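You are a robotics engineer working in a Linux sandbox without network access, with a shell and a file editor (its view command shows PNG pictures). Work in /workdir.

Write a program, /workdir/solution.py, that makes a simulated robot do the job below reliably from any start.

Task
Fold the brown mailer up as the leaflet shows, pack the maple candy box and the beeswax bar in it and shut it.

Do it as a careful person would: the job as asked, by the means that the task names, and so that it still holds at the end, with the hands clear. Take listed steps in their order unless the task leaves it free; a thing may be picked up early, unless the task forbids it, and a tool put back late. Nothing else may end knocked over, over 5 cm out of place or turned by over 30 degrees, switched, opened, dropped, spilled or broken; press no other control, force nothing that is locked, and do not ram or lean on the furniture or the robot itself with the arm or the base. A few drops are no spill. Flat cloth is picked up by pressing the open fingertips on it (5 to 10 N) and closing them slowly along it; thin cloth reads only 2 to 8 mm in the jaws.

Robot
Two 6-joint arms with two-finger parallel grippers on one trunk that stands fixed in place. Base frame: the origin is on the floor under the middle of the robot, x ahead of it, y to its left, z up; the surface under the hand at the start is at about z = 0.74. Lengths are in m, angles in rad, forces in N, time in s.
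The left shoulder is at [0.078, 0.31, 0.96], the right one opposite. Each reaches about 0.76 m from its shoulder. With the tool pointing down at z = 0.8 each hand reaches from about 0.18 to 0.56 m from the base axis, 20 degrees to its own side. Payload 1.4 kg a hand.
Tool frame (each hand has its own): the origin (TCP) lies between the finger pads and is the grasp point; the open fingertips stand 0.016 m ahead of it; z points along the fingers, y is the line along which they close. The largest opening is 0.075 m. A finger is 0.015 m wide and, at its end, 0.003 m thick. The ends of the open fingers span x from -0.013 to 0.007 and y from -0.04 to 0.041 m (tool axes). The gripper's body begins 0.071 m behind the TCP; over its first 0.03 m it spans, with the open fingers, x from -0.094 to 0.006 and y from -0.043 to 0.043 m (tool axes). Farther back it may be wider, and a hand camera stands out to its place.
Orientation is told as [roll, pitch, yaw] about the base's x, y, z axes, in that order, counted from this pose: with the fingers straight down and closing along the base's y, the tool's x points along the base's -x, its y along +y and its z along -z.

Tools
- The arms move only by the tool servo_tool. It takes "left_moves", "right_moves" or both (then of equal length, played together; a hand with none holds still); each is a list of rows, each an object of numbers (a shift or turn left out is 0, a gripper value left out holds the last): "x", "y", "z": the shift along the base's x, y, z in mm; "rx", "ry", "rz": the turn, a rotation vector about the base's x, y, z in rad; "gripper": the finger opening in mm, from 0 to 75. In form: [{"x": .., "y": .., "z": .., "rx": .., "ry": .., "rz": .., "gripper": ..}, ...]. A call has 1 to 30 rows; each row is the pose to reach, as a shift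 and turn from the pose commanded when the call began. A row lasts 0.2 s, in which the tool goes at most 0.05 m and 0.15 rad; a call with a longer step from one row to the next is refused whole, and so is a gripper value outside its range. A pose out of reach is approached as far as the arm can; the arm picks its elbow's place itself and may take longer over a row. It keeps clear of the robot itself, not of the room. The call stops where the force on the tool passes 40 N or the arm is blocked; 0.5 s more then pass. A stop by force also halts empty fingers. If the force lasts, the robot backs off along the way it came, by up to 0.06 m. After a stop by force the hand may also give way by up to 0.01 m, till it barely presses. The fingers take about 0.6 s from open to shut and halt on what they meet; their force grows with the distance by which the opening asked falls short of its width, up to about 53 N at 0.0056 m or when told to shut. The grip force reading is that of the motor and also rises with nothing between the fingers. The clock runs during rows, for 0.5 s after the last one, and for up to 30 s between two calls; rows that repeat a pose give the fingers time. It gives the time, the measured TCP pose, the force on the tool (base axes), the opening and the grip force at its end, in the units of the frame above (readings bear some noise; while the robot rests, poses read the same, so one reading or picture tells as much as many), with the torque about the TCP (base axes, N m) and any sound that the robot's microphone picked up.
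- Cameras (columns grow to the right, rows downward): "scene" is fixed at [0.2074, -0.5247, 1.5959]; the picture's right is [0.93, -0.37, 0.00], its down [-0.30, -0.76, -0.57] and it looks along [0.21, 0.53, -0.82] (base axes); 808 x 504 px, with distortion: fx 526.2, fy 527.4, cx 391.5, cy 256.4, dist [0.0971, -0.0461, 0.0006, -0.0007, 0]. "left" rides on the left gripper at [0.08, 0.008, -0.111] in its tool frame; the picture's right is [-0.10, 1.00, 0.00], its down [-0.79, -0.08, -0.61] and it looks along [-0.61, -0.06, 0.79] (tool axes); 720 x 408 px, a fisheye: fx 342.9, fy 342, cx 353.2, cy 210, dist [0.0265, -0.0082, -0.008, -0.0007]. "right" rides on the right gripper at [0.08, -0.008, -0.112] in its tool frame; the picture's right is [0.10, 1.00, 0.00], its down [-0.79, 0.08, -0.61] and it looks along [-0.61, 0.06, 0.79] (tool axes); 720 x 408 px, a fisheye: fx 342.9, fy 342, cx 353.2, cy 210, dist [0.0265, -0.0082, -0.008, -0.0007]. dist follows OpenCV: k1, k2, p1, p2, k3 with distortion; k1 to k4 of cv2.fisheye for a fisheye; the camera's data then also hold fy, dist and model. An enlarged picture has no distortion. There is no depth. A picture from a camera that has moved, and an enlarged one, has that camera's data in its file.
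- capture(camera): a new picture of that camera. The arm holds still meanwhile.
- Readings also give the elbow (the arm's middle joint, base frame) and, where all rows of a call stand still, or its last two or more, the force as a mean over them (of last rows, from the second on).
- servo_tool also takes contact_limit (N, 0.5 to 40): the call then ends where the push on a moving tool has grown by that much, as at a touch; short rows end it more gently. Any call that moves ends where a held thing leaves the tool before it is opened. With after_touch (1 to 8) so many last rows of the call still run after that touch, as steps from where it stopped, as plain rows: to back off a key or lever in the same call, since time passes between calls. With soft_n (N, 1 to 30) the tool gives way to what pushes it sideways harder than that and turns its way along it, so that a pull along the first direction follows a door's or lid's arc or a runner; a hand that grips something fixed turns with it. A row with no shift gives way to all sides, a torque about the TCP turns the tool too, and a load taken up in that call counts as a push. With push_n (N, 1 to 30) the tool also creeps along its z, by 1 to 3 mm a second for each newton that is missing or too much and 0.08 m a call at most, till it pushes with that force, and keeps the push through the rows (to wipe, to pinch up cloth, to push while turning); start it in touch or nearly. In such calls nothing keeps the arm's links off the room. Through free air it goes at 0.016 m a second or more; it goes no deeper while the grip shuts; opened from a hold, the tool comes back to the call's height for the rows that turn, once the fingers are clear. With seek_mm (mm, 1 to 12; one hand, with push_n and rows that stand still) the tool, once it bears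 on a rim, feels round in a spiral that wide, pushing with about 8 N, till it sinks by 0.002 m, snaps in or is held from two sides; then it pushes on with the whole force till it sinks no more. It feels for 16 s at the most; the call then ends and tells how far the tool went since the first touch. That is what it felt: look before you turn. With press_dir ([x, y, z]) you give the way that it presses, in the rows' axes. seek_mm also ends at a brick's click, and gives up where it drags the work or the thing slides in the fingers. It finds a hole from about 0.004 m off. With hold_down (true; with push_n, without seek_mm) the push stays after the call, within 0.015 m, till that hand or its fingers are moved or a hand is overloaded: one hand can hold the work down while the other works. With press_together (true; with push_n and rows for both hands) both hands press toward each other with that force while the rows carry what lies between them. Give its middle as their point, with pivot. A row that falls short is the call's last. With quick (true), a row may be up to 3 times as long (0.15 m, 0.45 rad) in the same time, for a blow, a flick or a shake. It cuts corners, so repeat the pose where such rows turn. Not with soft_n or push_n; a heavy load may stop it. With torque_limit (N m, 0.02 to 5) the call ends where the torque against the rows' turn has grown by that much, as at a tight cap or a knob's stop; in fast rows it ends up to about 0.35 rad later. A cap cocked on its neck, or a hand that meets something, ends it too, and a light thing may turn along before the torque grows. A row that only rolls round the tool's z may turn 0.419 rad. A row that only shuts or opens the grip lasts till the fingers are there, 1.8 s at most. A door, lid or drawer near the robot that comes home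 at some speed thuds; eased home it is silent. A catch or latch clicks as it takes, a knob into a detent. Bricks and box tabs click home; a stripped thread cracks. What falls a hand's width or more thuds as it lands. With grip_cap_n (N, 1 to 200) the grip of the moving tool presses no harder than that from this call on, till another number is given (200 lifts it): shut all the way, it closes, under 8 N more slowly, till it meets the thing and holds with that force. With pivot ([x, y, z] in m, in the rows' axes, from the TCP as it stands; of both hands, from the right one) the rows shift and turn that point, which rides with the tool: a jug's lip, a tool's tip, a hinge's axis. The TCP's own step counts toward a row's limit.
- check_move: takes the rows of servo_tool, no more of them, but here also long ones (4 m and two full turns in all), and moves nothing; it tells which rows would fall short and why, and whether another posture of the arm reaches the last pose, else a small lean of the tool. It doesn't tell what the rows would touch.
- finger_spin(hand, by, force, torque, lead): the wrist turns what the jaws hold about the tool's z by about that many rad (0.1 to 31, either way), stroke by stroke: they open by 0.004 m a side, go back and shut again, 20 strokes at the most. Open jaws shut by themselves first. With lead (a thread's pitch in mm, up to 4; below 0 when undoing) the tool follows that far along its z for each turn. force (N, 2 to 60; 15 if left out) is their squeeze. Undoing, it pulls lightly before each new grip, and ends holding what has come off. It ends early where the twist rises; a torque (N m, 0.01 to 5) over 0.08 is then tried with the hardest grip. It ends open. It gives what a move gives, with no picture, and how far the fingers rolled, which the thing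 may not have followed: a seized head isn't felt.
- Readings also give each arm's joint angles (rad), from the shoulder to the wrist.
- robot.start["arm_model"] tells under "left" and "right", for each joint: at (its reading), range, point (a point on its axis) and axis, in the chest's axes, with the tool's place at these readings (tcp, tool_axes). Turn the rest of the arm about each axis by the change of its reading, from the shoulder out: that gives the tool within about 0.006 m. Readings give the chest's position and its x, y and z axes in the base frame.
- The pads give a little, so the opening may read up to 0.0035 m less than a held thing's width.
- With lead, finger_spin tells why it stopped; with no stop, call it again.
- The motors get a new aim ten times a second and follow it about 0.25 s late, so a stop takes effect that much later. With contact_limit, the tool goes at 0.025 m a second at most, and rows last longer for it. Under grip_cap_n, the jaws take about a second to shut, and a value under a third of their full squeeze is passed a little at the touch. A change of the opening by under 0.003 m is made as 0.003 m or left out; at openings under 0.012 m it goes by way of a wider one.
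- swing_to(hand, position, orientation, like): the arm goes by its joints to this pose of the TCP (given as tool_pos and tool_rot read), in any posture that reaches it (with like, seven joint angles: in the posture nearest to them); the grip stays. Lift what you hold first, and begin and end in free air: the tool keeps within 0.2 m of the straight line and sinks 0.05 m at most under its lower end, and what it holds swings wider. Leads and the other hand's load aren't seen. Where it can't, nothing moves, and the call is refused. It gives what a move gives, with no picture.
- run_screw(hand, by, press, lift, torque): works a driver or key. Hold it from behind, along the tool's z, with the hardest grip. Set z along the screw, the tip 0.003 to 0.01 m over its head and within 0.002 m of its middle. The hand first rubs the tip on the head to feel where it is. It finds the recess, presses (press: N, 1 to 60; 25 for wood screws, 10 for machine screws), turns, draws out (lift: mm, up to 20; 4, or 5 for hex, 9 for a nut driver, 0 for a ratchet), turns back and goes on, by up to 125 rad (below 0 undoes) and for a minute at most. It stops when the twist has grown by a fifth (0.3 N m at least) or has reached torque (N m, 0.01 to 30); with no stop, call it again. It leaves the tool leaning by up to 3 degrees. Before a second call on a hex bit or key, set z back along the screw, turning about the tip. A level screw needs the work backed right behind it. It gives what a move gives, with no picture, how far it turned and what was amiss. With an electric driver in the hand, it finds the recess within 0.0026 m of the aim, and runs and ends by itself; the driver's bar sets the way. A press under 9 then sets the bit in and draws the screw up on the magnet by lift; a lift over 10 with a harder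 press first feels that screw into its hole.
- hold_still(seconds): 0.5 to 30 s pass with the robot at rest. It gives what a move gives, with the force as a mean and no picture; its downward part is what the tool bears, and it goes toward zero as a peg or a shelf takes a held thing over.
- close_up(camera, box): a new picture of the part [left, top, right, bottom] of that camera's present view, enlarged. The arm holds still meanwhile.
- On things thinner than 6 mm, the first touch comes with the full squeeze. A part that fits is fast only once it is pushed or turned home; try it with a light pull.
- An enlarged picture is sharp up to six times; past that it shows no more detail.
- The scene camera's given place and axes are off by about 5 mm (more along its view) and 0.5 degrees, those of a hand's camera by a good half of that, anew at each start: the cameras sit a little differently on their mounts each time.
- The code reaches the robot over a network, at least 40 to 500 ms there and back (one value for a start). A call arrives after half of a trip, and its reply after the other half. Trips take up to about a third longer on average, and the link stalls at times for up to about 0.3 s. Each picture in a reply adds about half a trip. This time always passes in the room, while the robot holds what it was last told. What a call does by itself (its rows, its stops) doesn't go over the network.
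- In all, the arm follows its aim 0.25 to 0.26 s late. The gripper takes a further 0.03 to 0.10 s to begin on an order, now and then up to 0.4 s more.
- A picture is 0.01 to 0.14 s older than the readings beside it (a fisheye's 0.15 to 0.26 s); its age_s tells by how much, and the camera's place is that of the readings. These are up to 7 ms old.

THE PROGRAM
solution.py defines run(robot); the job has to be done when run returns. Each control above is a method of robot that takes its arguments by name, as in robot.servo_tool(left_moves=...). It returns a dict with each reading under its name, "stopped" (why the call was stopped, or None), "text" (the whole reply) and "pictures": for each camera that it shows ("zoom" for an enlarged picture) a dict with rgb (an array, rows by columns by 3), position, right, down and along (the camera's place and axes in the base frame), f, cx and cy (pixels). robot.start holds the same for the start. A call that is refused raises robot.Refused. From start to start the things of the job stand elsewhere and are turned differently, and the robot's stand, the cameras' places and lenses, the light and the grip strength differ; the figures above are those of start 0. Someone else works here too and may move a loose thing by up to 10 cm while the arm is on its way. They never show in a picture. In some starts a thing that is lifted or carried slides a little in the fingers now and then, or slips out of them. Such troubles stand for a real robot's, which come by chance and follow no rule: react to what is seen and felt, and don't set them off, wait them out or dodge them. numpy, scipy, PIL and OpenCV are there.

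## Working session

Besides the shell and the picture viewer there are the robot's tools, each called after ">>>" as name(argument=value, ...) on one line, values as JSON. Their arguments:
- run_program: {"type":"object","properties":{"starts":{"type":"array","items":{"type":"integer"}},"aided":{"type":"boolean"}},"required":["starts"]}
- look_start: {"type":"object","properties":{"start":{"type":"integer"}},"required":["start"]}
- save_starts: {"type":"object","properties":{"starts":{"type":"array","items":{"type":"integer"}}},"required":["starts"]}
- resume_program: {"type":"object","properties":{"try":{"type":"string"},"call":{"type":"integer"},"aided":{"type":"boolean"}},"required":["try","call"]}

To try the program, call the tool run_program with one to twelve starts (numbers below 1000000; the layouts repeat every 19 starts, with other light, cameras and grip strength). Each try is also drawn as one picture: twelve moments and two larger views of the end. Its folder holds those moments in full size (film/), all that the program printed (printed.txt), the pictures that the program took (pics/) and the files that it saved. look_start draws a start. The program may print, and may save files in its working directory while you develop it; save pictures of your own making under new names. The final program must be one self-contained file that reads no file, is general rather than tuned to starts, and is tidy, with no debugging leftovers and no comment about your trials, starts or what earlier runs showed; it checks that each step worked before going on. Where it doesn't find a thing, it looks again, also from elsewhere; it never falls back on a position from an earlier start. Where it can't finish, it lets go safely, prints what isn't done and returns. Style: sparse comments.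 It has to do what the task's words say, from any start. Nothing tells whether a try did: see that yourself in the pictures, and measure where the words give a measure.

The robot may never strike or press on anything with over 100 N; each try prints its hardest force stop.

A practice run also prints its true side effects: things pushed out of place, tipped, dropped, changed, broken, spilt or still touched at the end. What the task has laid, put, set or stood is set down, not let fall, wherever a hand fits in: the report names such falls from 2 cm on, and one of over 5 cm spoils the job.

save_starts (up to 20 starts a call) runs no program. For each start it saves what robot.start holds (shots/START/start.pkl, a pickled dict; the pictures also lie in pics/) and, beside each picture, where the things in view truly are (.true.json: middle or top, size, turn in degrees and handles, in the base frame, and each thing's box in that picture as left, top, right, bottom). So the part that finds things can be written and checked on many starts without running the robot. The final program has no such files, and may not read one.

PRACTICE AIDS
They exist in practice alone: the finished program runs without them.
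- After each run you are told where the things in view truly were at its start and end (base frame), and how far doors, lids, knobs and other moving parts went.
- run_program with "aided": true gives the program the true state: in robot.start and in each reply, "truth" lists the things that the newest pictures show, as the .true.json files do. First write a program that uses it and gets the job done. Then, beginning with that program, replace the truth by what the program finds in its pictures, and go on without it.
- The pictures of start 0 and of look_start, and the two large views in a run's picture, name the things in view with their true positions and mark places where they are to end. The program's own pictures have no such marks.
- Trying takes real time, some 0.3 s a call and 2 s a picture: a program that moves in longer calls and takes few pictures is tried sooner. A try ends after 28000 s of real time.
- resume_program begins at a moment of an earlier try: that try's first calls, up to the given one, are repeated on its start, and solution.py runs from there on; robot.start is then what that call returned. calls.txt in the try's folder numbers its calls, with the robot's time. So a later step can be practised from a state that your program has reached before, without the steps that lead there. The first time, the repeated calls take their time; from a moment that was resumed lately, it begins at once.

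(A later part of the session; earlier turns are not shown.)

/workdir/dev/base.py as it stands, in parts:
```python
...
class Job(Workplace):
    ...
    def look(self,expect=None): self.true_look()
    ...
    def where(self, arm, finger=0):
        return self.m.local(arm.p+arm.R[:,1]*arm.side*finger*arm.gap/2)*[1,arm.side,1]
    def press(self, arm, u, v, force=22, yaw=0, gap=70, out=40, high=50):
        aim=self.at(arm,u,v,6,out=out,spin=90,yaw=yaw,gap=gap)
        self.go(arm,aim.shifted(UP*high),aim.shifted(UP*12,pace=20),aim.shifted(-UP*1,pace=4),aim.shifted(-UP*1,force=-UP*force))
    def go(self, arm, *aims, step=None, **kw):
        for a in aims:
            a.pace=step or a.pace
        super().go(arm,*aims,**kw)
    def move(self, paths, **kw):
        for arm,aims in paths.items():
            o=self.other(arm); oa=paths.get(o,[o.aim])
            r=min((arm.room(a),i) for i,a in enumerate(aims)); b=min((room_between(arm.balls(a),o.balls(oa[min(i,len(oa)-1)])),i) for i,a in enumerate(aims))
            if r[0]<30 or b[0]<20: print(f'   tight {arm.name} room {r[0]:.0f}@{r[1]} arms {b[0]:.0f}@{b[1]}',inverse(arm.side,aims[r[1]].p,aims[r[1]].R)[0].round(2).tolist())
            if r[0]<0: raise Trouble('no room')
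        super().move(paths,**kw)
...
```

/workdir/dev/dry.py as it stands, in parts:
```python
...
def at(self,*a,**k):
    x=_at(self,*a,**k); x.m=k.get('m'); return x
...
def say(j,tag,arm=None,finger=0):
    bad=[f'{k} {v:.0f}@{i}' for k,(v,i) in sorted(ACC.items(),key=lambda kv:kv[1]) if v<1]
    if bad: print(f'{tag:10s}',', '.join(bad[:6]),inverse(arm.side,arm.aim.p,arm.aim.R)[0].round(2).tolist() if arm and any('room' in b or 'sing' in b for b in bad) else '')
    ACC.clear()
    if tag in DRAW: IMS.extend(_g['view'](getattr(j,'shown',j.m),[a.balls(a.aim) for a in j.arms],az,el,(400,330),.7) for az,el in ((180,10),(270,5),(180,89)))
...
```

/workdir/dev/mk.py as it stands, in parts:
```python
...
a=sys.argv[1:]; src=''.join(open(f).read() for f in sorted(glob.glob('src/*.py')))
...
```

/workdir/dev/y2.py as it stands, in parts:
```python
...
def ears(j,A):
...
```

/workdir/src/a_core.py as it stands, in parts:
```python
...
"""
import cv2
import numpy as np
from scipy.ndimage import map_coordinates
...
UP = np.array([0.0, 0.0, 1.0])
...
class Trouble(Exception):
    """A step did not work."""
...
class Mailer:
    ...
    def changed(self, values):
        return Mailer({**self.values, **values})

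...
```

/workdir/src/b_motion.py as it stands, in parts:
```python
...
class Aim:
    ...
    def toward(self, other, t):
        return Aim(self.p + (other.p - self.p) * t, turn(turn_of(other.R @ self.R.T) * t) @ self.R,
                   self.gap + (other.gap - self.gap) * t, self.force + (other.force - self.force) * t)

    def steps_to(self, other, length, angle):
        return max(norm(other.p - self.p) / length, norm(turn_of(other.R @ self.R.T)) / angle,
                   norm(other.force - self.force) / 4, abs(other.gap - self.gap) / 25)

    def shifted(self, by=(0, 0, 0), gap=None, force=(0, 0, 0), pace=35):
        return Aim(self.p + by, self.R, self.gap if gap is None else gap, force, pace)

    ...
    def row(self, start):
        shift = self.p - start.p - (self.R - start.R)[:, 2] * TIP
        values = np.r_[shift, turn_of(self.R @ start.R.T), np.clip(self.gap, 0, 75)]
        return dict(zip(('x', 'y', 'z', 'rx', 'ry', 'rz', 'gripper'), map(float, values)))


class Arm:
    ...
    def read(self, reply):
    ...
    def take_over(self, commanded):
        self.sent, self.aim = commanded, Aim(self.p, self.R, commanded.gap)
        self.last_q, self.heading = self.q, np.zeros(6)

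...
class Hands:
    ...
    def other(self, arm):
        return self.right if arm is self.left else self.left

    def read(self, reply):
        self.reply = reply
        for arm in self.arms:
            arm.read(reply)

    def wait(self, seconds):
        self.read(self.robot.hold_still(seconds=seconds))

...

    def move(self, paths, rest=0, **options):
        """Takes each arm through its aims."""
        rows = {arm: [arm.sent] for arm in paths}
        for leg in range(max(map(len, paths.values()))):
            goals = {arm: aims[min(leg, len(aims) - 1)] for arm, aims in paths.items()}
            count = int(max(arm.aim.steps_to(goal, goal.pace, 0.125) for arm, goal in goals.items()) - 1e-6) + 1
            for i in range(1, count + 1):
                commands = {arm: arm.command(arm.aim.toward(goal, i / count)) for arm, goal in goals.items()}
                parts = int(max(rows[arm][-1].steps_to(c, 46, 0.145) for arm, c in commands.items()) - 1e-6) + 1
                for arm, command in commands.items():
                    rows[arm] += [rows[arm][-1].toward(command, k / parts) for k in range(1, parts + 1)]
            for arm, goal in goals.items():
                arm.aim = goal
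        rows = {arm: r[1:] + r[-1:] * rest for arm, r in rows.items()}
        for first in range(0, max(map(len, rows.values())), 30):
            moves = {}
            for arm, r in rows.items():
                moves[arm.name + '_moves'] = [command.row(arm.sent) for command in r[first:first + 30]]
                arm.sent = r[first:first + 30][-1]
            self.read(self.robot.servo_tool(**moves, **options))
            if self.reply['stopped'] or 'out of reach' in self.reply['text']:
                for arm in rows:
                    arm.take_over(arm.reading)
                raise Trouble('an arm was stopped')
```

```bash
cd /workdir && cat dev/harness.py dev/base.py dev/x1.py dev/y2.py dev/y3.py dev/mk.py dev/p.sh
```

```text
# ---- dev harness
import pickle, time, base64, traceback
np.set_printoptions(precision=1, suppress=True, linewidth=220)
TN={'front':'front wall','back':'back wall','lid':'lid','tuck':'tuck flap'}
for _s,_n in ((1,'left'),(-1,'right')):
    for _k,_t in (('front ear','front ear'),('back ear','back ear'),('outer','outer wall'),('top','wall top'),('inner','inner wall'),('wing','lid wing')): TN[_k,_s]=_n+' '+_t
def short(k): return k if isinstance(k,str) else 'RL'[k[1]>0]+''.join(w[0] for w in k[0].split())
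class Proxy:
    def __init__(s,robot,n0=0):
        s.r=robot; s.start=robot.start; s.Refused=robot.Refused; s.n=n0; s.T={}; s.seen={}; s.log=[]; s.note(robot.start); s.time=robot.start['time']
    def note(s,r):
        if 'truth' in r: s.seen={t['name']:t for t in r['truth']}; s.T.update(s.seen)
    def __getattr__(s,name):
        def f(**kw):
            r=getattr(s.r,name)(**kw); s.n+=1; s.note(r); s.time=r.get('time',s.time)
            if name in ('servo_tool','hold_still','swing_to'):
                extra=[l for l in r['text'].split('\n') if not l.startswith(('time','left_','right_','chest','left joints','right joints','stops so'))]
                if extra: print('   !!',s.n,extra)
            s.log.append((s.n,name,{k:v for k,v in r.items() if k!='pictures'}))
            return r
        return f
def true_mailer(job):
    T=job.robot.T; m=T['brown mailer']; S=job.robot.seen
    M=Mailer(dict(x=m['centre'][0]*1000,y=m['centre'][1]*1000,yaw=m['yaw']+90) | {k:T['brown mailer '+n]['now'] for k,n in TN.items() if 'brown mailer '+n in T})
    seen=[k for k,n in TN.items() if 'brown mailer '+n in S]; un=list({PANELS[k][0] for k in seen}-set(seen)-{'base'})+([] if 'brown mailer' in S else ['x','y','yaw'])
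    if un and seen:
        def res(z):
            F=M.changed(dict(zip(un,z))).frames(); r=[(z-[M[k] for k in un])*.02]
            for k in seen:
                R,t=F[k]; _,h,o,_=PANELS[k]; ax=R@[o[1],-o[0],0]; s=S['brown mailer '+TN[k]]
                r+=[np.cross(np.array(s['pivot'])*1000-R@h-t,ax),np.cross(s['axis'],ax)*60]
            return np.concatenate(r)
        M=M.changed(dict(zip(un,least_squares(res,[M[k]+.01 for k in un],diff_step=None,method='lm').x)))
        for k in un:
            if k in TN and 'brown mailer '+TN[k] in T: T['brown mailer '+TN[k]]['now']=M[k]
    return M
def say(job,tag,arm=None,finger=0):
    T=job.robot.T; m=T.get('brown mailer'); s=f'{job.robot.n:3d} {job.robot.time:5.0f}s {tag:10s}'
    if arm:
        S=np.array([1,arm.side,1]); s+=f' {arm.name[0]} {job.m.local(arm.p+arm.R[:,1]*arm.side*finger*arm.gap/2)*S} e{(arm.p-arm.aim.p)@job.m.R*S} F{arm.force@job.m.R*S} g{arm.gap:.0f}'
    if m:
        t=true_mailer(job); s+=f" | {t['x']:.0f},{t['y']:.0f},{m['centre'][2]*1000-741:.0f},{t['yaw']:.0f}d,t{m['tilt']} "+' '.join(f"{short(k)}={t[k]:.0f}"+('' if 'brown mailer '+n in job.robot.seen else '?') for k,n in TN.items() if abs(t[k]-LASTSAID.get(k,0))>1.4 or ('MARK' in tag and abs(t[k])>1.5)); LASTSAID.update({k:t[k] for k in TN if abs(t[k]-LASTSAID.get(k,0))>1.4})
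    print(s)
def zoom(job,half=190,z=50):
    if 'right' not in job.scene: job.scene['right']=np.cross(job.scene['down'],job.scene['along'])
    c=job.scene; d=(job.m.origin+[0,0,z])/1000-c['position']; z=d@c['along']
    x=d@c['right']/z*c['f']+c['cx']; y=d@c['down']/z*c['f']+c['cy']; w=half/1000/z*c['f']
    return job.robot.close_up(camera='scene',box=[int(max(0,x-w)),int(max(0,y-w*.62)),int(min(808,x+w)),int(min(504,y+w*.62))])
MARKS={}; LASTSAID={}
def plain(o):
    if isinstance(o,(Aim,Mailer,Arm)): return ('@'+type(o).__name__,plain(o.__dict__))
    if isinstance(o,dict): return {k:plain(v) for k,v in o.items() if k not in ('rgb','robot','reply') and not (k in ('left','right') and isinstance(v,Arm))}
    if isinstance(o,list): return [plain(v) for v in o]
    return o
def unplain(o):
    if isinstance(o,tuple) and len(o)==2 and isinstance(o[0],str) and o[0][0]=='@':
        x=object.__new__(globals()[o[0][1:]]); x.__dict__.update(unplain(o[1])); return x
    if isinstance(o,dict): return {k:unplain(v) for k,v in o.items()}
    if isinstance(o,list): return [unplain(v) for v in o]
    return o
def mark(job,name):
    MARKS[name]=(job.robot.n,pickle.dumps((plain(job.__dict__),job.robot.T))); say(job,'MARK '+name)
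def run(robot):
    t0=time.time()
    if RESUME:
        d,T=pickle.loads(base64.b64decode(RESUME[2])); job=object.__new__(Job); job.__dict__.update(unplain(d)); job.robot=Proxy(robot,RESUME[1]); job.robot.T={**T,**job.robot.T}; job.left,job.right=job.arms
    else:
        job=Job(Proxy(robot)); job.scene={k:v for k,v in robot.start['pictures']['scene'].items() if k!='rgb'}
    try:
        names=[f.__name__ for f in STEPS]
        for f in STEPS[names.index(RESUME[0])+1 if RESUME else 0:names.index(LAST)+1 if LAST else None]:
            f(job); mark(job,f.__name__)
    except Exception:
        print(traceback.format_exc()[-700:]); say(job,'failed')
    pickle.dump((MARKS,job.robot.log),open('log.pkl','wb'))
    print('real',round(time.time()-t0)); print(' '*2500)
DRY=False


class Job(Workplace):
    def __init__(self, robot):
        super().__init__(robot)
        self.gauge=(0,0,0,0,0)
        v=View(robot.start['pictures']['scene']); self.m=fit(find_blank(v),[v],dict(x=30,y=30,yaw=10))[0]
    def look(self,expect=None): self.true_look()
    def true_look(self):
        t=true_mailer(self); x0,y0,dx,dy,da=self.gauge; p=Rz(da)@(t.origin-[x0,y0,0])+[x0+dx,y0+dy,0]
        self.m=t.changed(dict(x=p[0],y=p[1],yaw=t['yaw']+da))
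    def where(self, arm, finger=0):
        return self.m.local(arm.p+arm.R[:,1]*arm.side*finger*arm.gap/2)*[1,arm.side,1]
    def press(self, arm, u, v, force=22, yaw=0, gap=70, out=40, high=50):
        aim=self.at(arm,u,v,6,out=out,spin=90,yaw=yaw,gap=gap)
        self.go(arm,aim.shifted(UP*high),aim.shifted(UP*12,pace=20),aim.shifted(-UP*1,pace=4),aim.shifted(-UP*1,force=-UP*force))
    def go(self, arm, *aims, step=None, **kw):
        for a in aims:
            a.pace=step or a.pace
        super().go(arm,*aims,**kw)
    def move(self, paths, **kw):
        for arm,aims in paths.items():
            o=self.other(arm); oa=paths.get(o,[o.aim])
            r=min((arm.room(a),i) for i,a in enumerate(aims)); b=min((room_between(arm.balls(a),o.balls(oa[min(i,len(oa)-1)])),i) for i,a in enumerate(aims))
            if r[0]<30 or b[0]<20: print(f'   tight {arm.name} room {r[0]:.0f}@{r[1]} arms {b[0]:.0f}@{b[1]}',inverse(arm.side,aims[r[1]].p,aims[r[1]].R)[0].round(2).tolist())
            if r[0]<0: raise Trouble('no room')
        super().move(paths,**kw)
    def lift(self, arm, by=40):
        self.go(arm,arm.aim.shifted(),arm.aim.shifted(UP*by))
def cal(j):
    t=true_mailer(j); j.calibrate(); j.gauge=(t['x'],t['y'],j.m['x']-t['x'],j.m['y']-t['y'],j.m['yaw']-t['yaw']); print('gauge',np.array(j.gauge))
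def drag(j,x,y,yaw,spots=((0,140),(35,140),(80,115),(180,112))):
  for _ in range(4):
    m=j.m.changed(dict(x=x,y=y,yaw=yaw)); N=10
    if norm(m.origin-j.m.origin)<14 and abs(yaw-j.m['yaw'])<5: break
    paths={}
    for a in j.arms:
        ms=[j.m.changed({k:j.m[k]+(m[k]-j.m[k])*t for k in ('x','y','yaw')}) for t in np.linspace(0,1,5)]
        opts=[[j.at(a,u,v,3,m=mm,out=out,spin=spin,yaw=-mm['yaw']*a.side) for mm in ms] for u,v in spots for out,spin in ((20,0),(20,45),(25,90))]
        P=max(opts,key=lambda P:min(45,a.room(P[0]),a.room(P[-1].shifted((P[-1].p-P[0].p)*.25))))
        d=P[-1].p-P[0].p; e=d/norm(d); slip=d*.25+e*4
        P=[p.shifted(slip*(t-.5),force=N*(.5*e-UP),pace=10) for p,t in zip(P,np.linspace(0,1,5))]
        paths[a]=[P[0].shifted(UP*60),P[0].shifted(UP*13,pace=25),P[0].shifted(pace=4),P[0].shifted(force=-N*UP)]+P[1:]+[P[-1].shifted(force=-N*UP),P[-1].shifted(),P[-1].shifted(UP*60)]
    j.move(paths); say(j,'dragged'); j.look()
def place(j):
    drag(j,315,10,-17)
def edge_lift(j,arm,u,v,length,angle,N=7,t=10):
    kw=dict(out=t,gap=60,finger=1)
    j.go(arm,j.at(arm,u,v+14,25,**kw))
    j.go(arm,j.at(arm,u,v+10,0,force=(0,0,-1),**kw),j.at(arm,u,v-5,0,force=(0,0,-1),**kw),j.at(arm,u,v,0,force=(0,-N,-1),**kw),step=4); say(j,'touch',arm,1)
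    E=lambda a,N,T=.5: j.at(arm,u,v-length*(1-cos(a)),length*sin(a),force=(0,-N*cos(a*.75)-T*sin(a),T*cos(a)-N*sin(a*.75)),**kw)
    j.go(arm,*[E(angle*k/8,N) for k in range(1,9)],step=8,rest=5); say(j,'lift',arm,1)
    j.go(arm,E(angle*.5,N,0),E(angle*.5,0,0),j.at(arm,u,v+15,45,**kw)); say(j,'rel',arm,1)
def wing(j):
    R=j.right
    j.go(R,j.at(R,180,150,50,out=10,gap=60,finger=1))
    j.press(j.left,178,30,22,yaw=20); say(j,'hold',j.left)
    edge_lift(j,R,181,131,54,65)
    j.lift(j.left); j.look()
    j.press(j.left,-10,65,22,yaw=10); say(j,'hold',j.left); j.look()
def lid_up(j):
    R=j.right
    j.lift(j.left,15); j.press(j.left,-25,25,25,yaw=25,high=15,gap=56); say(j,'hold',j.left); j.look()
    kw=dict(gap=50,finger=1,near=-20)
    j.go(R,j.at(R,178,145,25,out=30,**kw),j.at(R,178,140,7,out=35,pace=10,**kw),j.at(R,178,110,12,out=38,pace=10,**kw)); say(j,'in',R,1)
    def W(w,gap=0,l=None,d=30,F=0,a=None,k=1,rest=0):
        l=np.interp(w,[0,70,100,165],[0,70,90,90]) if l is None else l; a=np.interp(w,[0,30,70,100,130],[52,45,15,-8,-15]) if a is None else a
        m=j.m.changed({'back':w,'lid':l-w,('wing',-1):a}); Rm,t=m.frames()['wing',-1]; p=j.m.local(Rm@[178,-77-d,1.4]+t)
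        T=k*np.radians(290*min(w/2,w-rest)+260*max(0,min(w-l-rest*.4,max(17,(w-l)/2))))/63
        f=(-T*sin(w),0,T*cos(w)) if w<90 else (-(T+F*cos(w))/sin(w),0,-F) if T+F*cos(w)>0 else (0,0,T/cos(w))
        return j.at(R,p[0],-p[1],p[2],out=90-a,near=-20,roll=l,gap=gap,force=f)
    j.go(R,W(0,14),W(0),rest=3); say(j,'pinch',R); j.robot.capture(camera='right')
    w0=0
    for w in (40,70,100,120):
        j.go(R,*[W(x) for x in range(w0+10,w+1,10)],step=12); say(j,f'w {w}',R); w0=w
    j.go(R,W(120,F=10)); say(j,'down',R)
    j.go(j.left,j.left.aim.shifted(),j.at(j.left,-30,200,60,out=40,spin=90,yaw=10)); say(j,'free',R)
    j.go(R,W(130,F=12),W(140,F=14),W(148,F=14),step=8,rest=2); say(j,'w 148',R)
    real=lambda:180-np.degrees(np.arcsin((j.where(R)[2]-62)/63))
    for F in (17,20,23,26,26):
        if real()>147: break
        j.go(R,W(152,F=F,k=F/14),rest=2); say(j,f'F {F} {real():.0f}',R)
    j.go(R,W(150,F=14)); j.wait(8); say(j,f'held {real():.0f}',R)
    j.go(R,*[W(x,F=6,rest=85) for x in (140,130,120)],W(110,l=80,k=0),W(95,l=65,k=0),step=12); say(j,'up',R)
    j.go(R,W(95,40,l=65,k=0),W(95,40,l=65,d=90,k=0)); say(j,'rel',R); zoom(j)
def place2(j):
    j.go(j.right,j.at(j.right,60,200,150,out=30)); j.lift(j.left); j.look()
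    drag(j,385,0,0,((0,140),))

def front(j):
    R,L=j.right,j.left; j.look(); w0,l0=j.m['back'],j.m['lid']
    def W(b,gap=0,d=30,**kw):
        m=j.m.changed({'back':w0+5+min(b*.5,10),'lid':l0-b*.4,('wing',-1):35})
        return j.at(R,178,77+d,1.4,out=90,near=-20,gap=gap,m=m,panel=('wing',-1),**kw).turned(j.m.world([-54,0,1.4]),turn(-j.m.R[:,1]*np.radians(b)))
    O=lambda d: j.at(R,178,77+d,1.4,out=55,near=-20,gap=60,panel=('wing',-1))
    j.go(R,O(90))
    j.press(L,-78,30,15,out=48,gap=20,yaw=22); say(j,'hold',L); j.look()
    j.go(R,O(30),W(0),rest=3); say(j,'pinch',R)
    j.go(R,*[W(b,pace=15) for b in range(10,56,5)],rest=15); say(j,'up',R)
    j.go(R,*[W(b,pace=15) for b in (45,35,25)]); say(j,'half',R)
    j.go(L,L.aim.shifted(),L.aim.shifted(j.m.R@[0,50,60])); say(j,'off',L)
    j.go(R,*[W(b,pace=15) for b in (15,5,0)],O(30),O(90)); say(j,'down',R)
def front2(j):
    R,L=j.right,j.left; j.look({'front':33}); w0=j.m['front']; assert w0>10
    kw=dict(near=0,out=35,spin=90,gap=0); v=45
    def E(a,r=50,F=0,k=1,rest=w0,**o):
        T=F or k*np.radians(290*min(a/2,max(0,a-rest)))/r; N=.15*T
        return j.at(R,-54-r*cos(a)-4*sin(a),v,1.4+r*sin(a)-2*cos(a),force=(N*cos(a)+T*sin(a),0,T*cos(a)-N*sin(a)),pace=8,m=j.m.changed({'front':a}),roll=np.interp(a,[30,90,140],[3,15,0]),**kw|o)
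    j.go(R,j.at(R,-125,v+40,110,**kw))
    j.press(L,20,60,26,out=35,gap=10,yaw=10,high=80); say(j,'hold',L); j.look()
    j.go(R,j.at(R,-125,v,50,**kw),j.at(R,-117,v,14,roll=0,**kw)); say(j,'low',R)
    for a0,a1 in ((20,60),(70,100),(110,130)):
        j.go(R,*[E(a) for a in range(a0,a1+1,10)]); say(j,f'w {a1}',R)
    for F,a in ((9,140),(12,144),(15,147),(18,150),(21,150),(24,150)):
        j.go(R,E(a,F=F),rest=2); say(j,f'F {F}',R); j.look()
        if j.m['front']>147: break
    j.wait(8); say(j,'held',R)
    j.go(R,*[E(a,rest=88) for a in range(140,60,-10)],E(70,100,k=0)); say(j,'rel',R)
    j.go(R,j.at(R,-20,170,120,out=30,spin=70)); j.robot.capture(camera='right')

def ears(j,A):
    H=j.other(A); s=A.side
    j.go(A,A.aim.shifted(),A.aim.shifted(UP*max(0,90-j.where(A)[2])),j.at(A,0,170,110,out=30,spin=90)); j.look({'front':75})
    j.press(H,0,140,24,out=35,gap=50,high=90); say(j,'hold',H); j.look()
    for wall,d in (('front',-1),('back',1)):
        ear=wall+' ear',s; e0=j.m[ear]; lean=90-j.m[wall]
        def E(e,r=38,z=16,rest=e0,k=1,pace=9):
            T=k*np.radians(100*max(0,min(max(13,e/2),e-rest)))/r; z+=r*sin(max(e,0))*sin(lean)
            return j.at(A,d*(54+z*sin(lean)-r*sin(e)+5*cos(e)),85+r*cos(e)+5*sin(e)+np.interp(e,[30,90,150],[0,4,0]),z,out=np.interp(e,[0,60,110,150],[50,48,48,30]),spin=90,
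                roll=np.interp(e,[0,90,150],[25,5,12] if d>0 else [0,0,-12]),force=(-d*T*cos(e),-T*sin(e),0),pace=pace,m=j.m.changed({ear:max(e,e0)}))
        a=E(e0-22,k=0,pace=20); out=E(e0-15,75,k=0,pace=35)
        j.go(A,out.shifted(UP*70),out,a); say(j,'by '+wall,A)
        for a0,a1 in ((0,60),(70,110),(120,150)):
            j.go(A,*[E(e) for e in range(a0,a1+1,10)]); say(j,f'e {a1}',A)
        j.wait(6); say(j,'held',A); j.robot.capture(camera=A.name)
        b=E(70,k=0)
        j.go(A,*[E(e,rest=88) for e in range(140,60,-10)],b.shifted(j.m.R@[0,40*s,30])); say(j,'rel',A); j.look({ear:88})
def earsR(j): ears(j,j.right)
def earsL(j): ears(j,j.left)
STEPS=[cal,place,wing,lid_up,place2,front,front2,earsR,earsL]
def roll(j,A):
    H=j.other(A); s=A.side; u=-12
    j.go(A,A.aim.shifted(),j.at(A,u,230,70,out=50)); j.lift(H,110); j.look()
    G=lambda z,gap,du=0,**k: j.at(H,-54+du,50,z,out=22,spin=90,gap=gap,**k)
    du=-50*cos(j.m['front'])
    j.go(H,G(100,40,du),G(40,30,du,pace=15),G(40,0,du),rest=3); say(j,'pinch',H)
    j.go(H,G(40,0,du),G(70,0,du,pace=10)); say(j,'lifted',H)
    j.go(A,j.at(A,u,245,8,out=55),j.at(A,u,198,7,out=55,pace=15)); say(j,'under',A)
    def S(o,f,gap=None,out=None,zo=None,r=40,near=0,pace=10,force=(0,0,0)):
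        m=j.m.changed({('outer',s):o,('top',s):f/2,('inner',s):f/2}); F=m.frames()
        P=lambda name,v:j.m.local(F[name,s][0]@[u,s*v,0]+F[name,s][1])*[1,s,1]
        p=P('inner',158.2+r)
        if zo is not None:
            d=P('outer',88.3+zo)-p; gap,out=norm(d),np.degrees(np.arctan2(-d[2],d[1]))
        return j.at(A,*p,out=out,near=near,gap=gap,finger=-1,m=m,pace=pace,force=force)
    j.move({A:[S(15,10,0,55)],H:[G(40,0,-1,pace=10)]}); j.go(H,G(40,0,-1,force=(0,0,-6))); say(j,'set',H); j.look()
    j.go(A,S(30,25,10,55,force=(0,-.7,.4)),S(45,45,35,55,near=5,force=(0,-1,0)),S(60,70,58,50,near=10,force=(0,-1.2,-.5))); say(j,'60',A,-1)
    j.go(A,S(75,90,zo=41,near=15,force=(0,-1.5,-1)),S(88,100,zo=37,near=20,force=(0,-2,-1.5)),rest=2); say(j,'88',A,-1); j.robot.capture(camera=A.name)
    j.go(A,S(90,118,zo=35,near=20,force=(0,-1.5,-1.5),pace=5),S(90,135,zo=32,near=20,force=(0,-1.5,-1.5),pace=5),rest=2); say(j,'135',A,-1); j.robot.capture(camera=A.name)
    j.go(A,S(90,158,zo=27,near=20,force=(0,-1,-1),pace=4),S(90,178,zo=23,near=20,pace=4),rest=4); say(j,'178',A,-1); j.robot.capture(camera=A.name)
    j.go(A,A.aim.shifted(gap=6),rest=4); say(j,'squeezed',A,-1); j.robot.capture(camera=H.name)
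    j.go(A,A.aim.shifted(gap=25),rest=4); say(j,'eased',A,-1)
    j.go(A,A.aim.shifted(gap=9),rest=4); say(j,'again',A,-1)
def rollL(j): roll(j,j.left)
STEPS+=[rollL]
# usage: mk.py expfile [last-step|-] [run mark]
import sys,glob,pickle,base64,os
a=sys.argv[1:]; src=''.join(open(f).read() for f in sorted(glob.glob('src/*.py')))
res=None
if len(a)>2:
    d=glob.glob(f'runs/{a[2]}*')[0]; M,_=pickle.load(open(glob.glob(d+'/**/log.pkl',recursive=True)[0],'rb')); n,s=M[a[3]]; res=(a[3],n,base64.b64encode(s).decode()); print('resume',os.path.basename(d),n)
src+=open('dev/harness.py').read()+''.join(open(f).read() for f in a[0].split(','))+f"\nRESUME={res!r}\nLAST={(a[1] if len(a)>1 and a[1]!='-' else None)!r}\n"
compile(src,'solution.py','exec'); open('solution.py','w').write(src)
#!/bin/bash
d=runs/$(ls runs | tail -${1:-1} | head -1); echo $d; date +%T; grep -v '^ *$' $d/printed.txt
```

View /workdir/start0/pics/000_scene.png

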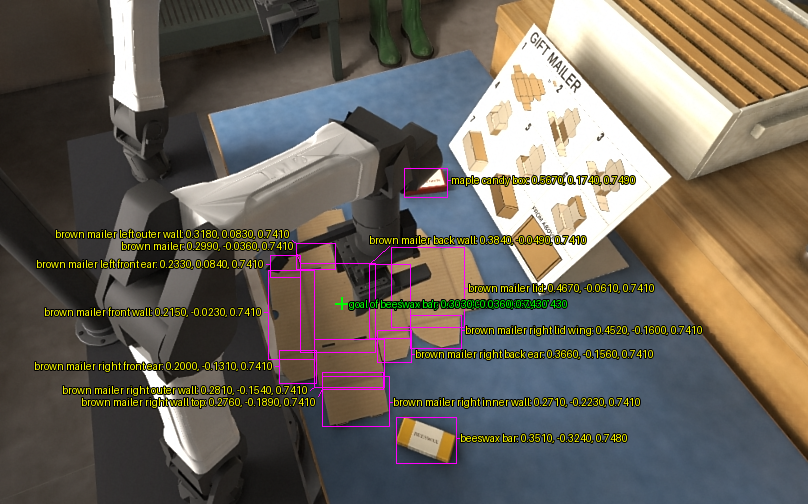

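```bash
cd /workdir && dev/p.sh; cat dev/dry.py dev/mont.py; ls runs | tail -5; ls runs/048*/ runs/048*/pics; cat runs/048*/calls.txt | tail -8 | cut -c1-300
```

```text
runs/048_start4
11:08:37
   tight left room 27@1 arms 248@0 [0.24, 1.08, 1.1, 1.4, 2.35, 0.59]
128   294s pinch      r [-64.6  47.4  40.4] e[ 3.7 -2.6  0.4] F[-0.4 -0.3  0.7] g3 | 398,61,1,-9d,t1 front=89 back=63 lid=-26? Lfe=102 Lbe=101 Rfe=12 Rbe=96 Rw=9?
129   295s lifted     r [-67.1  50.   70.1] e[ 1.1 -0.   0.1] F[-0.  -0.6 -1.6] g3 | 393,58,16,-9d,t16 front=74
   tight left room 16@0 arms 242@1 [0.29, 1.34, 0.91, 1.46, 2.4, 0.71]
130   297s under      l [-18.7 201.5   1.4] e[-6.7  3.5 -5.6] F[ 0.9  2.7 -0.2] g0 | 390,52,16,-10d,t14 front=76 Lo=2
132   300s set        r [-59.6  56.7  39.6] e[-4.6  6.7 -0.4] F[-0.6  2.7  7.1] g3 | 400,51,0,-9d,t0 front=92 Lo=11 Lt=7 Li=6
133   303s 60         l [-17.   92.4  92.3] e[-5.2 -2.4 -2.3] F[ 1.7  1.7 -0.8] g58 | 400,51,0,-9d,t0 Lo=86 Lt=6 Li=5
134   305s 88         l [-15.9  43.9  70.6] e[-3.9 -2.2  5.4] F[-0.1  2.3  2.5] g52 | 400,51,0,-9d,t0 Lo=91 Lt=62 Li=26
   !! 136 ['stopped in row 5 (left hand): the held thing left the tool; the commanded pose is now the measured one']
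5,near=20,force=(0,-1.5,-1.5),pace=5),S(90,135,zo=32,near=20,force=(0,-1.5,-1.5),pace=5),rest=2); say(j,'135',A,-1); j.robot.capture(camera=A.name)
    ~~~~^^^^^^^^^^^^^^^^^^^^^^^^^^^^^^^^^^^^^^^^^^^^^^^^^^^^^^^^^^^^^^^^^^^^^^^^^^^^^^^^^^^^^^^^^^^^^^^^^^^^^^^^^^^^^^^^
  File "solution.py", line 631, in go
    super().go(arm,*aims,**kw)
    ~~~~~~~~~~^^^^^^^^^^^^^^^^
  File "solution.py", line 312, in go
    self.move({arm: aims}, **options)
    ~~~~~~~~~^^^^^^^^^^^^^^^^^^^^^^^^
  File "solution.py", line 638, in move
    super().move(paths,**kw)
    ~~~~~~~~~~~~^^^^^^^^^^^^
  File "solution.py", line 337, in move
    raise Trouble('an arm was stopped')
<run_path>.Trouble: an arm was stopped
136   307s failed     | 401,51,0,-9d,t0 Lfe=104 Lt=54 Li=79
real 63
# dry run of solution.py (dev build): kinematic room, arm-arm room and card room
import sys
exec(open('/workdir/solution.py').read())
_p=open('/workdir/dev/plan.py').read().replace("exec(open('/workdir/src/a_core.py').read())",''); _g=dict(globals()); exec(_p,_g)
ACC={}; IMS=[]; DRAW=sys.argv[1:]
_at=Workplace.at
def at(self,*a,**k):
    x=_at(self,*a,**k); x.m=k.get('m'); return x
Workplace.at=at
def move(self,paths,**kw):
    for i in range(max(map(len,paths.values()))):
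        goals={a:p[min(i,len(p)-1)] for a,p in paths.items()}
        n=int(max(a.aim.steps_to(g,25,.2) for a,g in goals.items()))+1
        for t in np.arange(1,n+1)/n:
            cur={a:a.aim.toward(goals[a],t) if a in goals else a.aim for a in self.arms}
            for a,g in goals.items():
                c=cur[a]; q,mg=inverse(a.side,c.p,c.R); B=_g['dense'](a.side,q,c.gap,0,20); m=getattr(g,'m',None) or self.m; self.shown=m
                d={'room':a.room(c)-30,'sing':(min(q[4],np.pi-q[4])-.35)*100,'arms':room_between(a.balls(c),self.other(a).balls(cur[self.other(a)]))-25,'table':(B[:,2]-B[:,3]).min()-740}
                d|={short(k):v for k,v in _g['card_clear'](m,B[:-34]).items()}|{'body/'+short(k):v-5 for k,v in _g['card_clear'](m,a.balls(c)[40:]).items()}
                for k,v in d.items():
                    k=a.name[0]+':'+k
                    if v<ACC.get(k,(1e9,))[0]: ACC[k]=(v,i)
        for a,g in goals.items(): a.aim=g; a.p,a.R,a.gap=g.p,g.R,g.gap
Job.move=move; Job.wait=lambda s,t:None
def look(self,expect={}): self.m=self.m.changed(expect)
Job.look=look
def say(j,tag,arm=None,finger=0):
    bad=[f'{k} {v:.0f}@{i}' for k,(v,i) in sorted(ACC.items(),key=lambda kv:kv[1]) if v<1]
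    if bad: print(f'{tag:10s}',', '.join(bad[:6]),inverse(arm.side,arm.aim.p,arm.aim.R)[0].round(2).tolist() if arm and any('room' in b or 'sing' in b for b in bad) else '')
    ACC.clear()
    if tag in DRAW: IMS.extend(_g['view'](getattr(j,'shown',j.m),[a.balls(a.aim) for a in j.arms],az,el,(400,330),.7) for az,el in ((180,10),(270,5),(180,89)))
zoom=lambda *a,**k:None
class Stub:
    n=0; time=0; T={}
    def __getattr__(s,k): return lambda **kw:{}
d,T=pickle.loads(base64.b64decode(RESUME[2])); job=object.__new__(Job); job.__dict__.update(unplain(d)); job.robot=Stub(); job.robot.T=job.robot.seen=T; job.left,job.right=job.arms
job.true_look(); DRY=True
names=[f.__name__ for f in STEPS]
for f in STEPS[names.index(RESUME[0])+1:names.index(LAST)+1 if LAST else None]:
    print('--',f.__name__); f(job); say(job,'end')
if IMS: _g['sheet'](IMS)
import sys,glob,os
from PIL import Image, ImageDraw
# usage: mont.py ncols width run pattern...
nc=int(sys.argv[1]); w=int(sys.argv[2]); runs=sorted(glob.glob('runs/*'))
a=sys.argv[3]; d=runs[int(a)] if a.startswith('-') else [r for r in runs if os.path.basename(r).startswith(a)][0] if a!='.' else '.'
fs=[]
n0=int(os.environ.get('N',0))
for p in sys.argv[4:]: fs+=sorted(f for f in glob.glob(f'{d}/pics/{p}.png')+(glob.glob(f'{d}/{p}.png')+glob.glob(f'{d}/{p}.jpg') if p!='*' else []) if '/000_' not in f or p.startswith('000'))
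fs=fs[-n0:]
ims=[Image.open(f).convert('RGB') for f in fs]
ims=[i.resize((w,i.height*w//i.width),Image.LANCZOS) for i in ims]
h=max(i.height for i in ims)
W=Image.new('RGB',(w*min(nc,len(ims)),h*((len(ims)+nc-1)//nc)))
for k,i in enumerate(ims):
    ImageDraw.Draw(i).text((2,2),os.path.basename(fs[k])[:-4],fill=(255,255,0),stroke_width=1,stroke_fill=(0,0,0)); W.paste(i,((k%nc)*w,(k//nc)*h))
W.save('dev/a.png'); print(d,W.size)
044_start4
045_start4
046_start4
047_start4
048_start4
runs/048_start4/:
calls.txt
film
film.png
log.pkl
pics
printed.txt
solution.py

runs/048_start4/pics:
174_left.json
174_left.png
129 295.4 s servo_tool
130 297.2 s servo_tool
131 298.6 s servo_tool
132 299.6 s servo_tool
133 302.7 s servo_tool
134 305.1 s servo_tool
135 305.2 s capture
136 307.1 s servo_tool
```

```bash
cd /workdir && python3 - <<'E'
s=open('src/b_motion.py').read()
i=s.index("    def move(self, paths, rest=0, **options):")
s=s[:i]+'''    def move(self, paths, rest=0, carrying=False, **options):
        """Takes each arm through its aims."""
        arms, commands = list(paths), []
        for leg in range(max(map(len, paths.values()))):
            goals = {arm: aims[min(leg, len(aims) - 1)] for arm, aims in paths.items()}
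            count = int(max(arm.aim.steps_to(goal, goal.pace, 0.125) for arm, goal in goals.items()) - 1e-6) + 1
            commands += [[arm.command(arm.aim.toward(goals[arm], (i + 1) / count)) for arm in arms] for i in range(count)]
            for arm in arms:
                arm.aim = goals[arm]
        commands += commands[-1:] * rest
        while commands:
            rows = [[arm.sent for arm in arms]]
            for command in commands:
                pairs = list(zip(rows[-1], command))
                parts = int(max(a.steps_to(b, 46, 0.145) for a, b in pairs) - 1e-6) + 1
                rows += [[a.toward(b, (k + 1) / parts) for a, b in pairs] for k in range(parts)]
            rows, commands = rows[1:31], rows[31:]
            self.send(arms, rows, **options)
            if self.reply['stopped'] or 'out of reach' in self.reply['text']:
                slid = re.search(r'stopped in row (\\d+).*held thing left', self.reply['text'])
                for arm in arms:
                    arm.sent = arm.reading
                    if carrying or not slid:
                        arm.take_over(arm.reading)
                if carrying or not slid:
                    raise Trouble('an arm was stopped')
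                commands = rows[int(slid[1]) - 1:] + commands

    def send(self, arms, rows, **options):
        for arm, commands in zip(arms, zip(*rows)):
            options[arm.name + '_moves'] = [command.row(arm.sent) for command in commands]
            arm.sent = commands[-1]
        self.read(self.robot.servo_tool(**options))
'''
open('src/b_motion.py','w').write(s)
s=open('src/a_core.py').read().replace('import cv2\n','import re\n\nimport cv2\n'); open('src/a_core.py','w').write(s)
E
python3 dev/mk.py dev/base.py,dev/x1.py,dev/y2.py,dev/y3.py - 047 earsL
```

```text
resume 047_start4 125
```

>>> resume_program(try="047_start4", call=125, aided=true)

```text
start 4: the program ran to its end; ended at 317 s after 19 calls; force stops 0; side effects: gift box front is still touched; gift box left side is still touched; gift box left inner is still touched; picture: runs/049_start4/film.png
truly, at the start (base frame, m): brown mailer middle [0.419, 0.02, 0.741], turned -72.0 degrees; maple candy box middle [0.542, 0.26, 0.749], turned -105.0 degrees; brown mailer inside top [0.423, 0.021, 0.743], turned -72.0 degrees; beeswax bar middle [0.485, -0.336, 0.748], turned 107.0 degrees; brown mailer right front ear middle [0.372, -0.109, 0.741], turned to -0.0 degrees (shut 90.0, open 0.0); brown mailer front wall middle [0.338, -0.006, 0.741], turned to 0.0 degrees (shut 90.0, open 0.0); brown mailer right outer wall middle [0.455, -0.094, 0.741], turned to -0.0 degrees (shut 90.0, open 0.0); brown mailer right wall top middle [0.466, -0.128, 0.741], turned to 0.0 degrees (shut 90.0, open 0.0); brown mailer right inner wall middle [0.476, -0.16, 0.741], turned to 0.0 degrees (shut 90.0, open 0.0); brown mailer left front ear middle [0.306, 0.098, 0.741],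 turned to -0.0 degrees (shut 90.0, open 0.0); brown mailer right back ear middle [0.532, -0.058, 0.741], turned to 0.0 degrees (shut 90.0, open 0.0); brown mailer back wall middle [0.5, 0.046, 0.741], turned to -0.0 degrees (shut 90.0, open 0.0); brown mailer left outer wall middle [0.382, 0.134, 0.741], turned to -0.0 degrees (shut 90.0, open 0.0); brown mailer left inner wall middle [0.361, 0.2, 0.741], turned to 0.0 degrees (shut 90.0, open 0.0); brown mailer left wall top middle [0.372, 0.167, 0.741], turned to 0.0 degrees (shut 90.0, open 0.0); brown mailer right lid wing middle [0.611, -0.024, 0.741], turned to 0.0 degrees (shut 90.0, open 0.0)
truly, at the end (base frame, m): brown mailer middle [0.406, 0.051, 0.742], turned -99.0 degrees; maple candy box middle [0.545, 0.277, 0.749], turned -118.0 degrees; brown mailer inside top [0.41, 0.051, 0.743], turned -99.0 degrees; beeswax bar middle [0.485, -0.336, 0.748], turned 107.0 degrees; brown mailer left inner wall middle [0.418, 0.124, 0.78], turned to 116.7 degrees (shut 90.0, open 0.0); brown mailer left front ear middle [0.39, 0.139, 0.771], turned to 91.8 degrees (shut 90.0, open 0.0); brown mailer left wall top middle [0.42, 0.136, 0.807], turned to 45.4 degrees (shut 90.0, open 0.0); brown mailer left outer wall middle [0.42, 0.139, 0.773], turned to 89.7 degrees (shut 90.0, open 0.0); brown mailer right front ear middle [0.341, -0.048, 0.772], turned to 12.4 degrees (shut 90.0, open 0.0); brown mailer front wall middle [0.353, 0.06, 0.773], turned to 90.9 degrees (shut 90.0, open 0.0); brown mailer left back ear middle [0.464, 0.128, 0.779], turned to 89.4 degrees (shut 90.0, open 0.0); brown mailer right outer wall middle [0.387, -0.067, 0.742], turned to 0.4 degrees (shut 90.0, open 0.0); brown mailer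 right back ear middle [0.437, -0.038, 0.779], turned to 95.6 degrees (shut 90.0, open 0.0); brown mailer back wall middle [0.473, 0.04, 0.77], turned to 64.8 degrees (shut 90.0, open 0.0); brown mailer right wall top middle [0.381, -0.102, 0.742], turned to 1.1 degrees (shut 90.0, open 0.0); brown mailer left lid wing middle [0.543, 0.13, 0.831], turned to 0.1 degrees (shut 90.0, open 0.0)
truly, parts that move: brown mailer right front ear turns from 90 (shut) to 0 (open) degrees: -0 at the start, -0 to 12.5 on the way, 12.4 at the end; brown mailer front wall turns from 90 (shut) to 0 (open) degrees: 0 at the start, 0 to 91.6 on the way, 90.9 at the end; brown mailer right outer wall turns from 90 (shut) to 0 (open) degrees: -0 at the start, -0.1 to 0.5 on the way, 0.4 at the end; brown mailer right wall top turns from 90 (shut) to 0 (open) degrees: 0 at the start, 0 to 1.2 on the way, 1.1 at the end; brown mailer right inner wall turns from 90 (shut) to 0 (open) degrees: 0 at the start, 0 to 1.2 on the way, 1.1 at the end; brown mailer left front ear turns from 90 (shut) to 0 (open) degrees: -0 at the start, -0 to 104.7 on the way, 91.8 at the end; brown mailer right back ear turns from 90 (shut) to 0 (open) degrees: 0 at the start, 0 to 95.7 on the way, 95.6 at the end; brown mailer back wall turns from 90 (shut) to 0 (open) degrees: -0 at the start, -0 to 64.8 on the way, 64.8 at the end
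```

```bash
cd /workdir && dev/p.sh; N=4 python3 dev/mont.py 2 600 -1 '*'
```

```text
runs/049_start4
11:11:32
   tight left room 27@1 arms 248@0 [0.24, 1.08, 1.1, 1.4, 2.35, 0.59]
128   294s pinch      r [-64.3  48.3  39.2] e[ 3.9 -1.7 -0.8] F[-0.3  0.8  1. ] g3 | 399,60,1,-9d,t0 front=89 back=63 lid=-26? Lfe=102 Lbe=101 Rfe=12 Rbe=96 Rw=9
129   295s lifted     r [-66.3  48.5  69.8] e[ 1.8 -1.5 -0.2] F[-0.2  0.8 -0.9] g3 | 395,59,16,-9d,t16 front=73 lid=-49?
   tight left room 16@0 arms 242@1 [0.29, 1.34, 0.91, 1.46, 2.4, 0.71]
130   297s under      l [-18.6 201.3   1.6] e[-6.6  3.3 -5.4] F[ 1.1  2.8 -0.1] g0 | 392,53,16,-10d,t14 front=76 lid=-45? Lo=2
132   300s set        r [-57.1  55.4  38.6] e[-2.1  5.4 -1.4] F[-1.2  1.6  6.8] g3 | 403,52,0,-9d,t0 front=92 lid=-26? Lo=11 Lt=8 Li=7
133   303s 60         l [-16.7  92.5  92.3] e[-4.8 -2.2 -2.4] F[ 2.1  1.  -0.6] g58 | 403,52,0,-9d,t0 Lo=86 Lt=6 Li=5
134   305s 88         l [-16.2  43.6  70.3] e[-4.2 -2.4  5.1] F[0.6 2.9 3.1] g52 | 403,52,0,-9d,t0 Lo=91 Lt=62 Li=27
   !! 136 ['stopped in row 5 (left hand): the held thing left the tool; the commanded pose is now the measured one']
137   308s 135        l [-13.7  50.6  42.7] e[-1.7 -2.   2.5] F[-1.5  2.4  2.6] g38 | 403,51,0,-9d,t0 Lfe=104 Lbe=95 Lt=54 Li=80
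139   311s 178        l [-13.3  72.   36.2] e[-1.3 -4.5 11.4] F[-3.3 -0.7 10.8] g15 | 404,51,1,-9d,t0 Lfe=92 Lbe=90 Lt=50 Li=116
141   313s squeezed   l [-13.1  72.   36.2] e[-1.2 -4.5 11.4] F[-2.8  0.9  9.4] g15 | 404,51,1,-9d,t0 back=64
143   315s eased      l [-9.6 64.6 35.2] e[ 2.4 -7.3 10.1] F[-2.7 -0.3  8.8] g25 | 406,51,1,-9d,t0 Lt=42 Li=112
144   317s again      l [-9.3 70.9 34.9] e[ 2.7 -4.3 10.1] F[-2.1  0.3  9.6] g18 | 406,51,1,-9d,t0 Lt=45 Li=117
144   317s MARK rollL | 406,51,1,-9d,t0 front=91 back=65 lid=-26? Lfe=92 Lbe=89 Lo=90 Lt=45 Li=117 Rfe=12 Rbe=96 Rw=9?
real 95
runs/049_start4 (1200, 680)
```

View /workdir/dev/a.png

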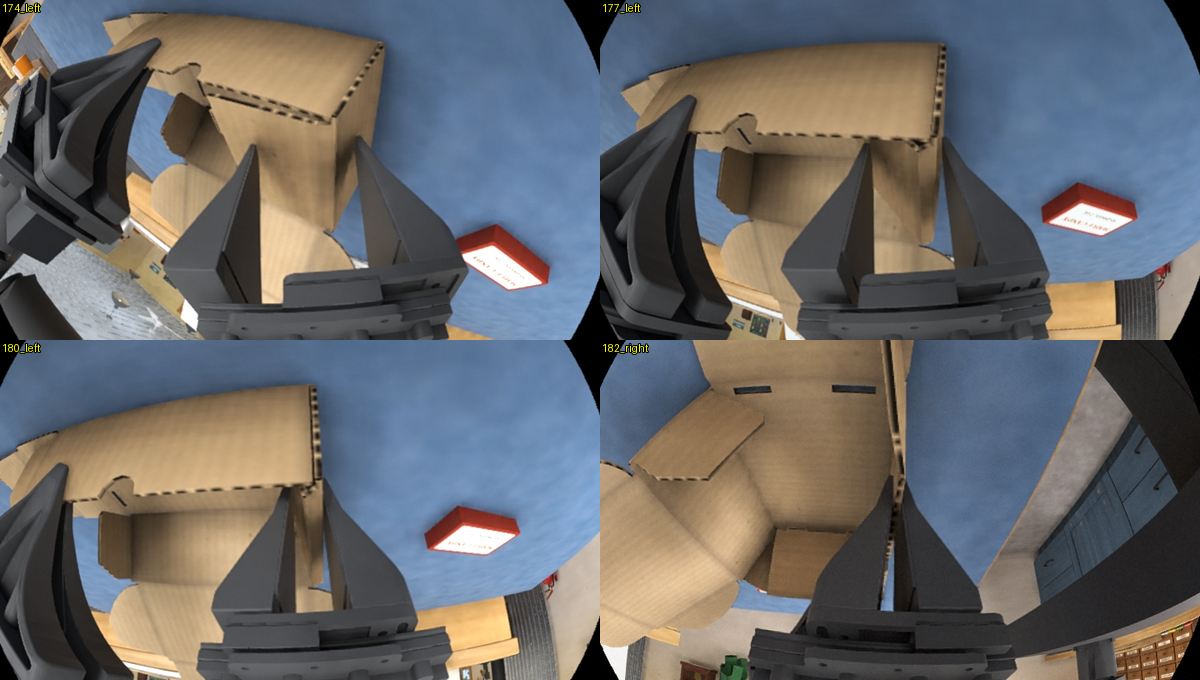

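```bash
cd /workdir && python3 - <<'E'
s=open('dev/y2.py').read()
i=s.index("def ears(j,A):"); k=s.index("def earsR")
s=s[:i]+'''def ears(j,A):
    H=j.other(A); s=A.side
    j.go(A,A.aim.shifted(),A.aim.shifted(UP*max(0,100-j.where(A)[2])),j.at(A,0,170,110,out=30,spin=90)); j.look()
    j.press(H,0,150,24,out=35,gap=70,high=90); say(j,'hold',H); j.look()
    for wall,d,near,first in (('back',1,-45,0),('front',-1,100,25)):
        ear=wall+' ear',s; e0=j.m[ear]; w0=j.m[wall]
        def E(e,gap=0,back=0,w=88,pace=15):
            a=j.at(A,d*(54+33),85+(22 if d>0 else 27),1.4,out=90,near=near,gap=gap,pace=pace,m=j.m.changed({ear:e,wall:w}),panel=ear)
            return a.shifted(-a.R[:,2]*back,pace=pace)
        def near_by(e,gap,back=0):
            a=E(e,gap,back,w0,30); return a.shifted(E(e0,w=w0).p-E(e,w=w0).p,pace=20)
        j.go(A,near_by(first,45,60),near_by(first,40)); say(j,'by '+wall,A)
        j.go(A,E(first,w=w0),rest=2); say(j,'pinch',A)
        for a0,a1 in ((first+10,90),(100,150)):
            j.go(A,*[E(e) for e in range(a0,a1+1,10)]); say(j,f'e {a1}',A)
        j.wait(6); say(j,'held',A); j.robot.capture(camera=A.name)
        j.go(A,*[E(e) for e in range(140,89,-10)],E(90,35),E(90,35).shifted(UP*60)); say(j,'rel',A); j.look({ear:88})
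'''+s[k:]
open('dev/y2.py','w').write(s)
E
python3 dev/mk.py dev/base.py,dev/x1.py,dev/y2.py,dev/y3.py - 047 front2; python3 dev/dry.py
```

```text
resume 047_start4 93
-- earsR
by back    r:body/Rw -21@1, r:Rw -2@1 
pinch      r:body/Rw -22@0, r:Rw -13@0, r:Rbe -5@0 
e 90       r:body/Rw -16@0, r:Rw -4@0 
e 150      r:room -49@5, r:body/front -11@4, r:body/Lfe 1@5 [0.74, 1.25, 0.71, 1.54, 2.23, 2.06]
rel        r:room -25@0, r:body/front -11@0 [0.72, 0.41, 1.99, 0.25, 2.16, 0.8]
by front   r:room -45@1 [0.68, 0.47, 2.03, 0.67, 1.8, 2.06]
pinch      r:room -42@0, r:Rfe -1@0 [0.65, 0.5, 1.98, 0.69, 1.8, 2.03]
-- earsL
by back    l:room -163450266388083@1, l:body/Lw -19@1, l:Lw -5@1 [-0.22, 1.37, 0.48, 1.53, 2.35, 1.59]
pinch      l:room -23@0, l:body/Lw -22@0, l:Lw -13@0, l:Lbe -5@0 [-0.22, 1.34, 0.55, 1.49, 2.35, 1.59]
e 90       l:body/Lw -8@0 
e 150      l:body/front -11@4, l:body/Rfe -2@5 
rel        l:body/front -11@0 
pinch      l:Lfe -1@0 
-- rollL
pinch      l:room -17@1, r:front -3@2 [0.73, 0.53, 1.93, 0.36, 1.35, -0.57]
lifted     r:front -3@0 
under      l:room -36@0 [0.09, 1.3, 0.96, 1.3, 2.46, 0.53]
set        r:front -6@0, l:Li -2@0 
60         l:Li 1@0 
178        l:Li 0@1, l:Lo 0@1, l:Lt 0@1 
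squeezed   l:Lfe -1@0 
again      l:Lfe 1@0 
```

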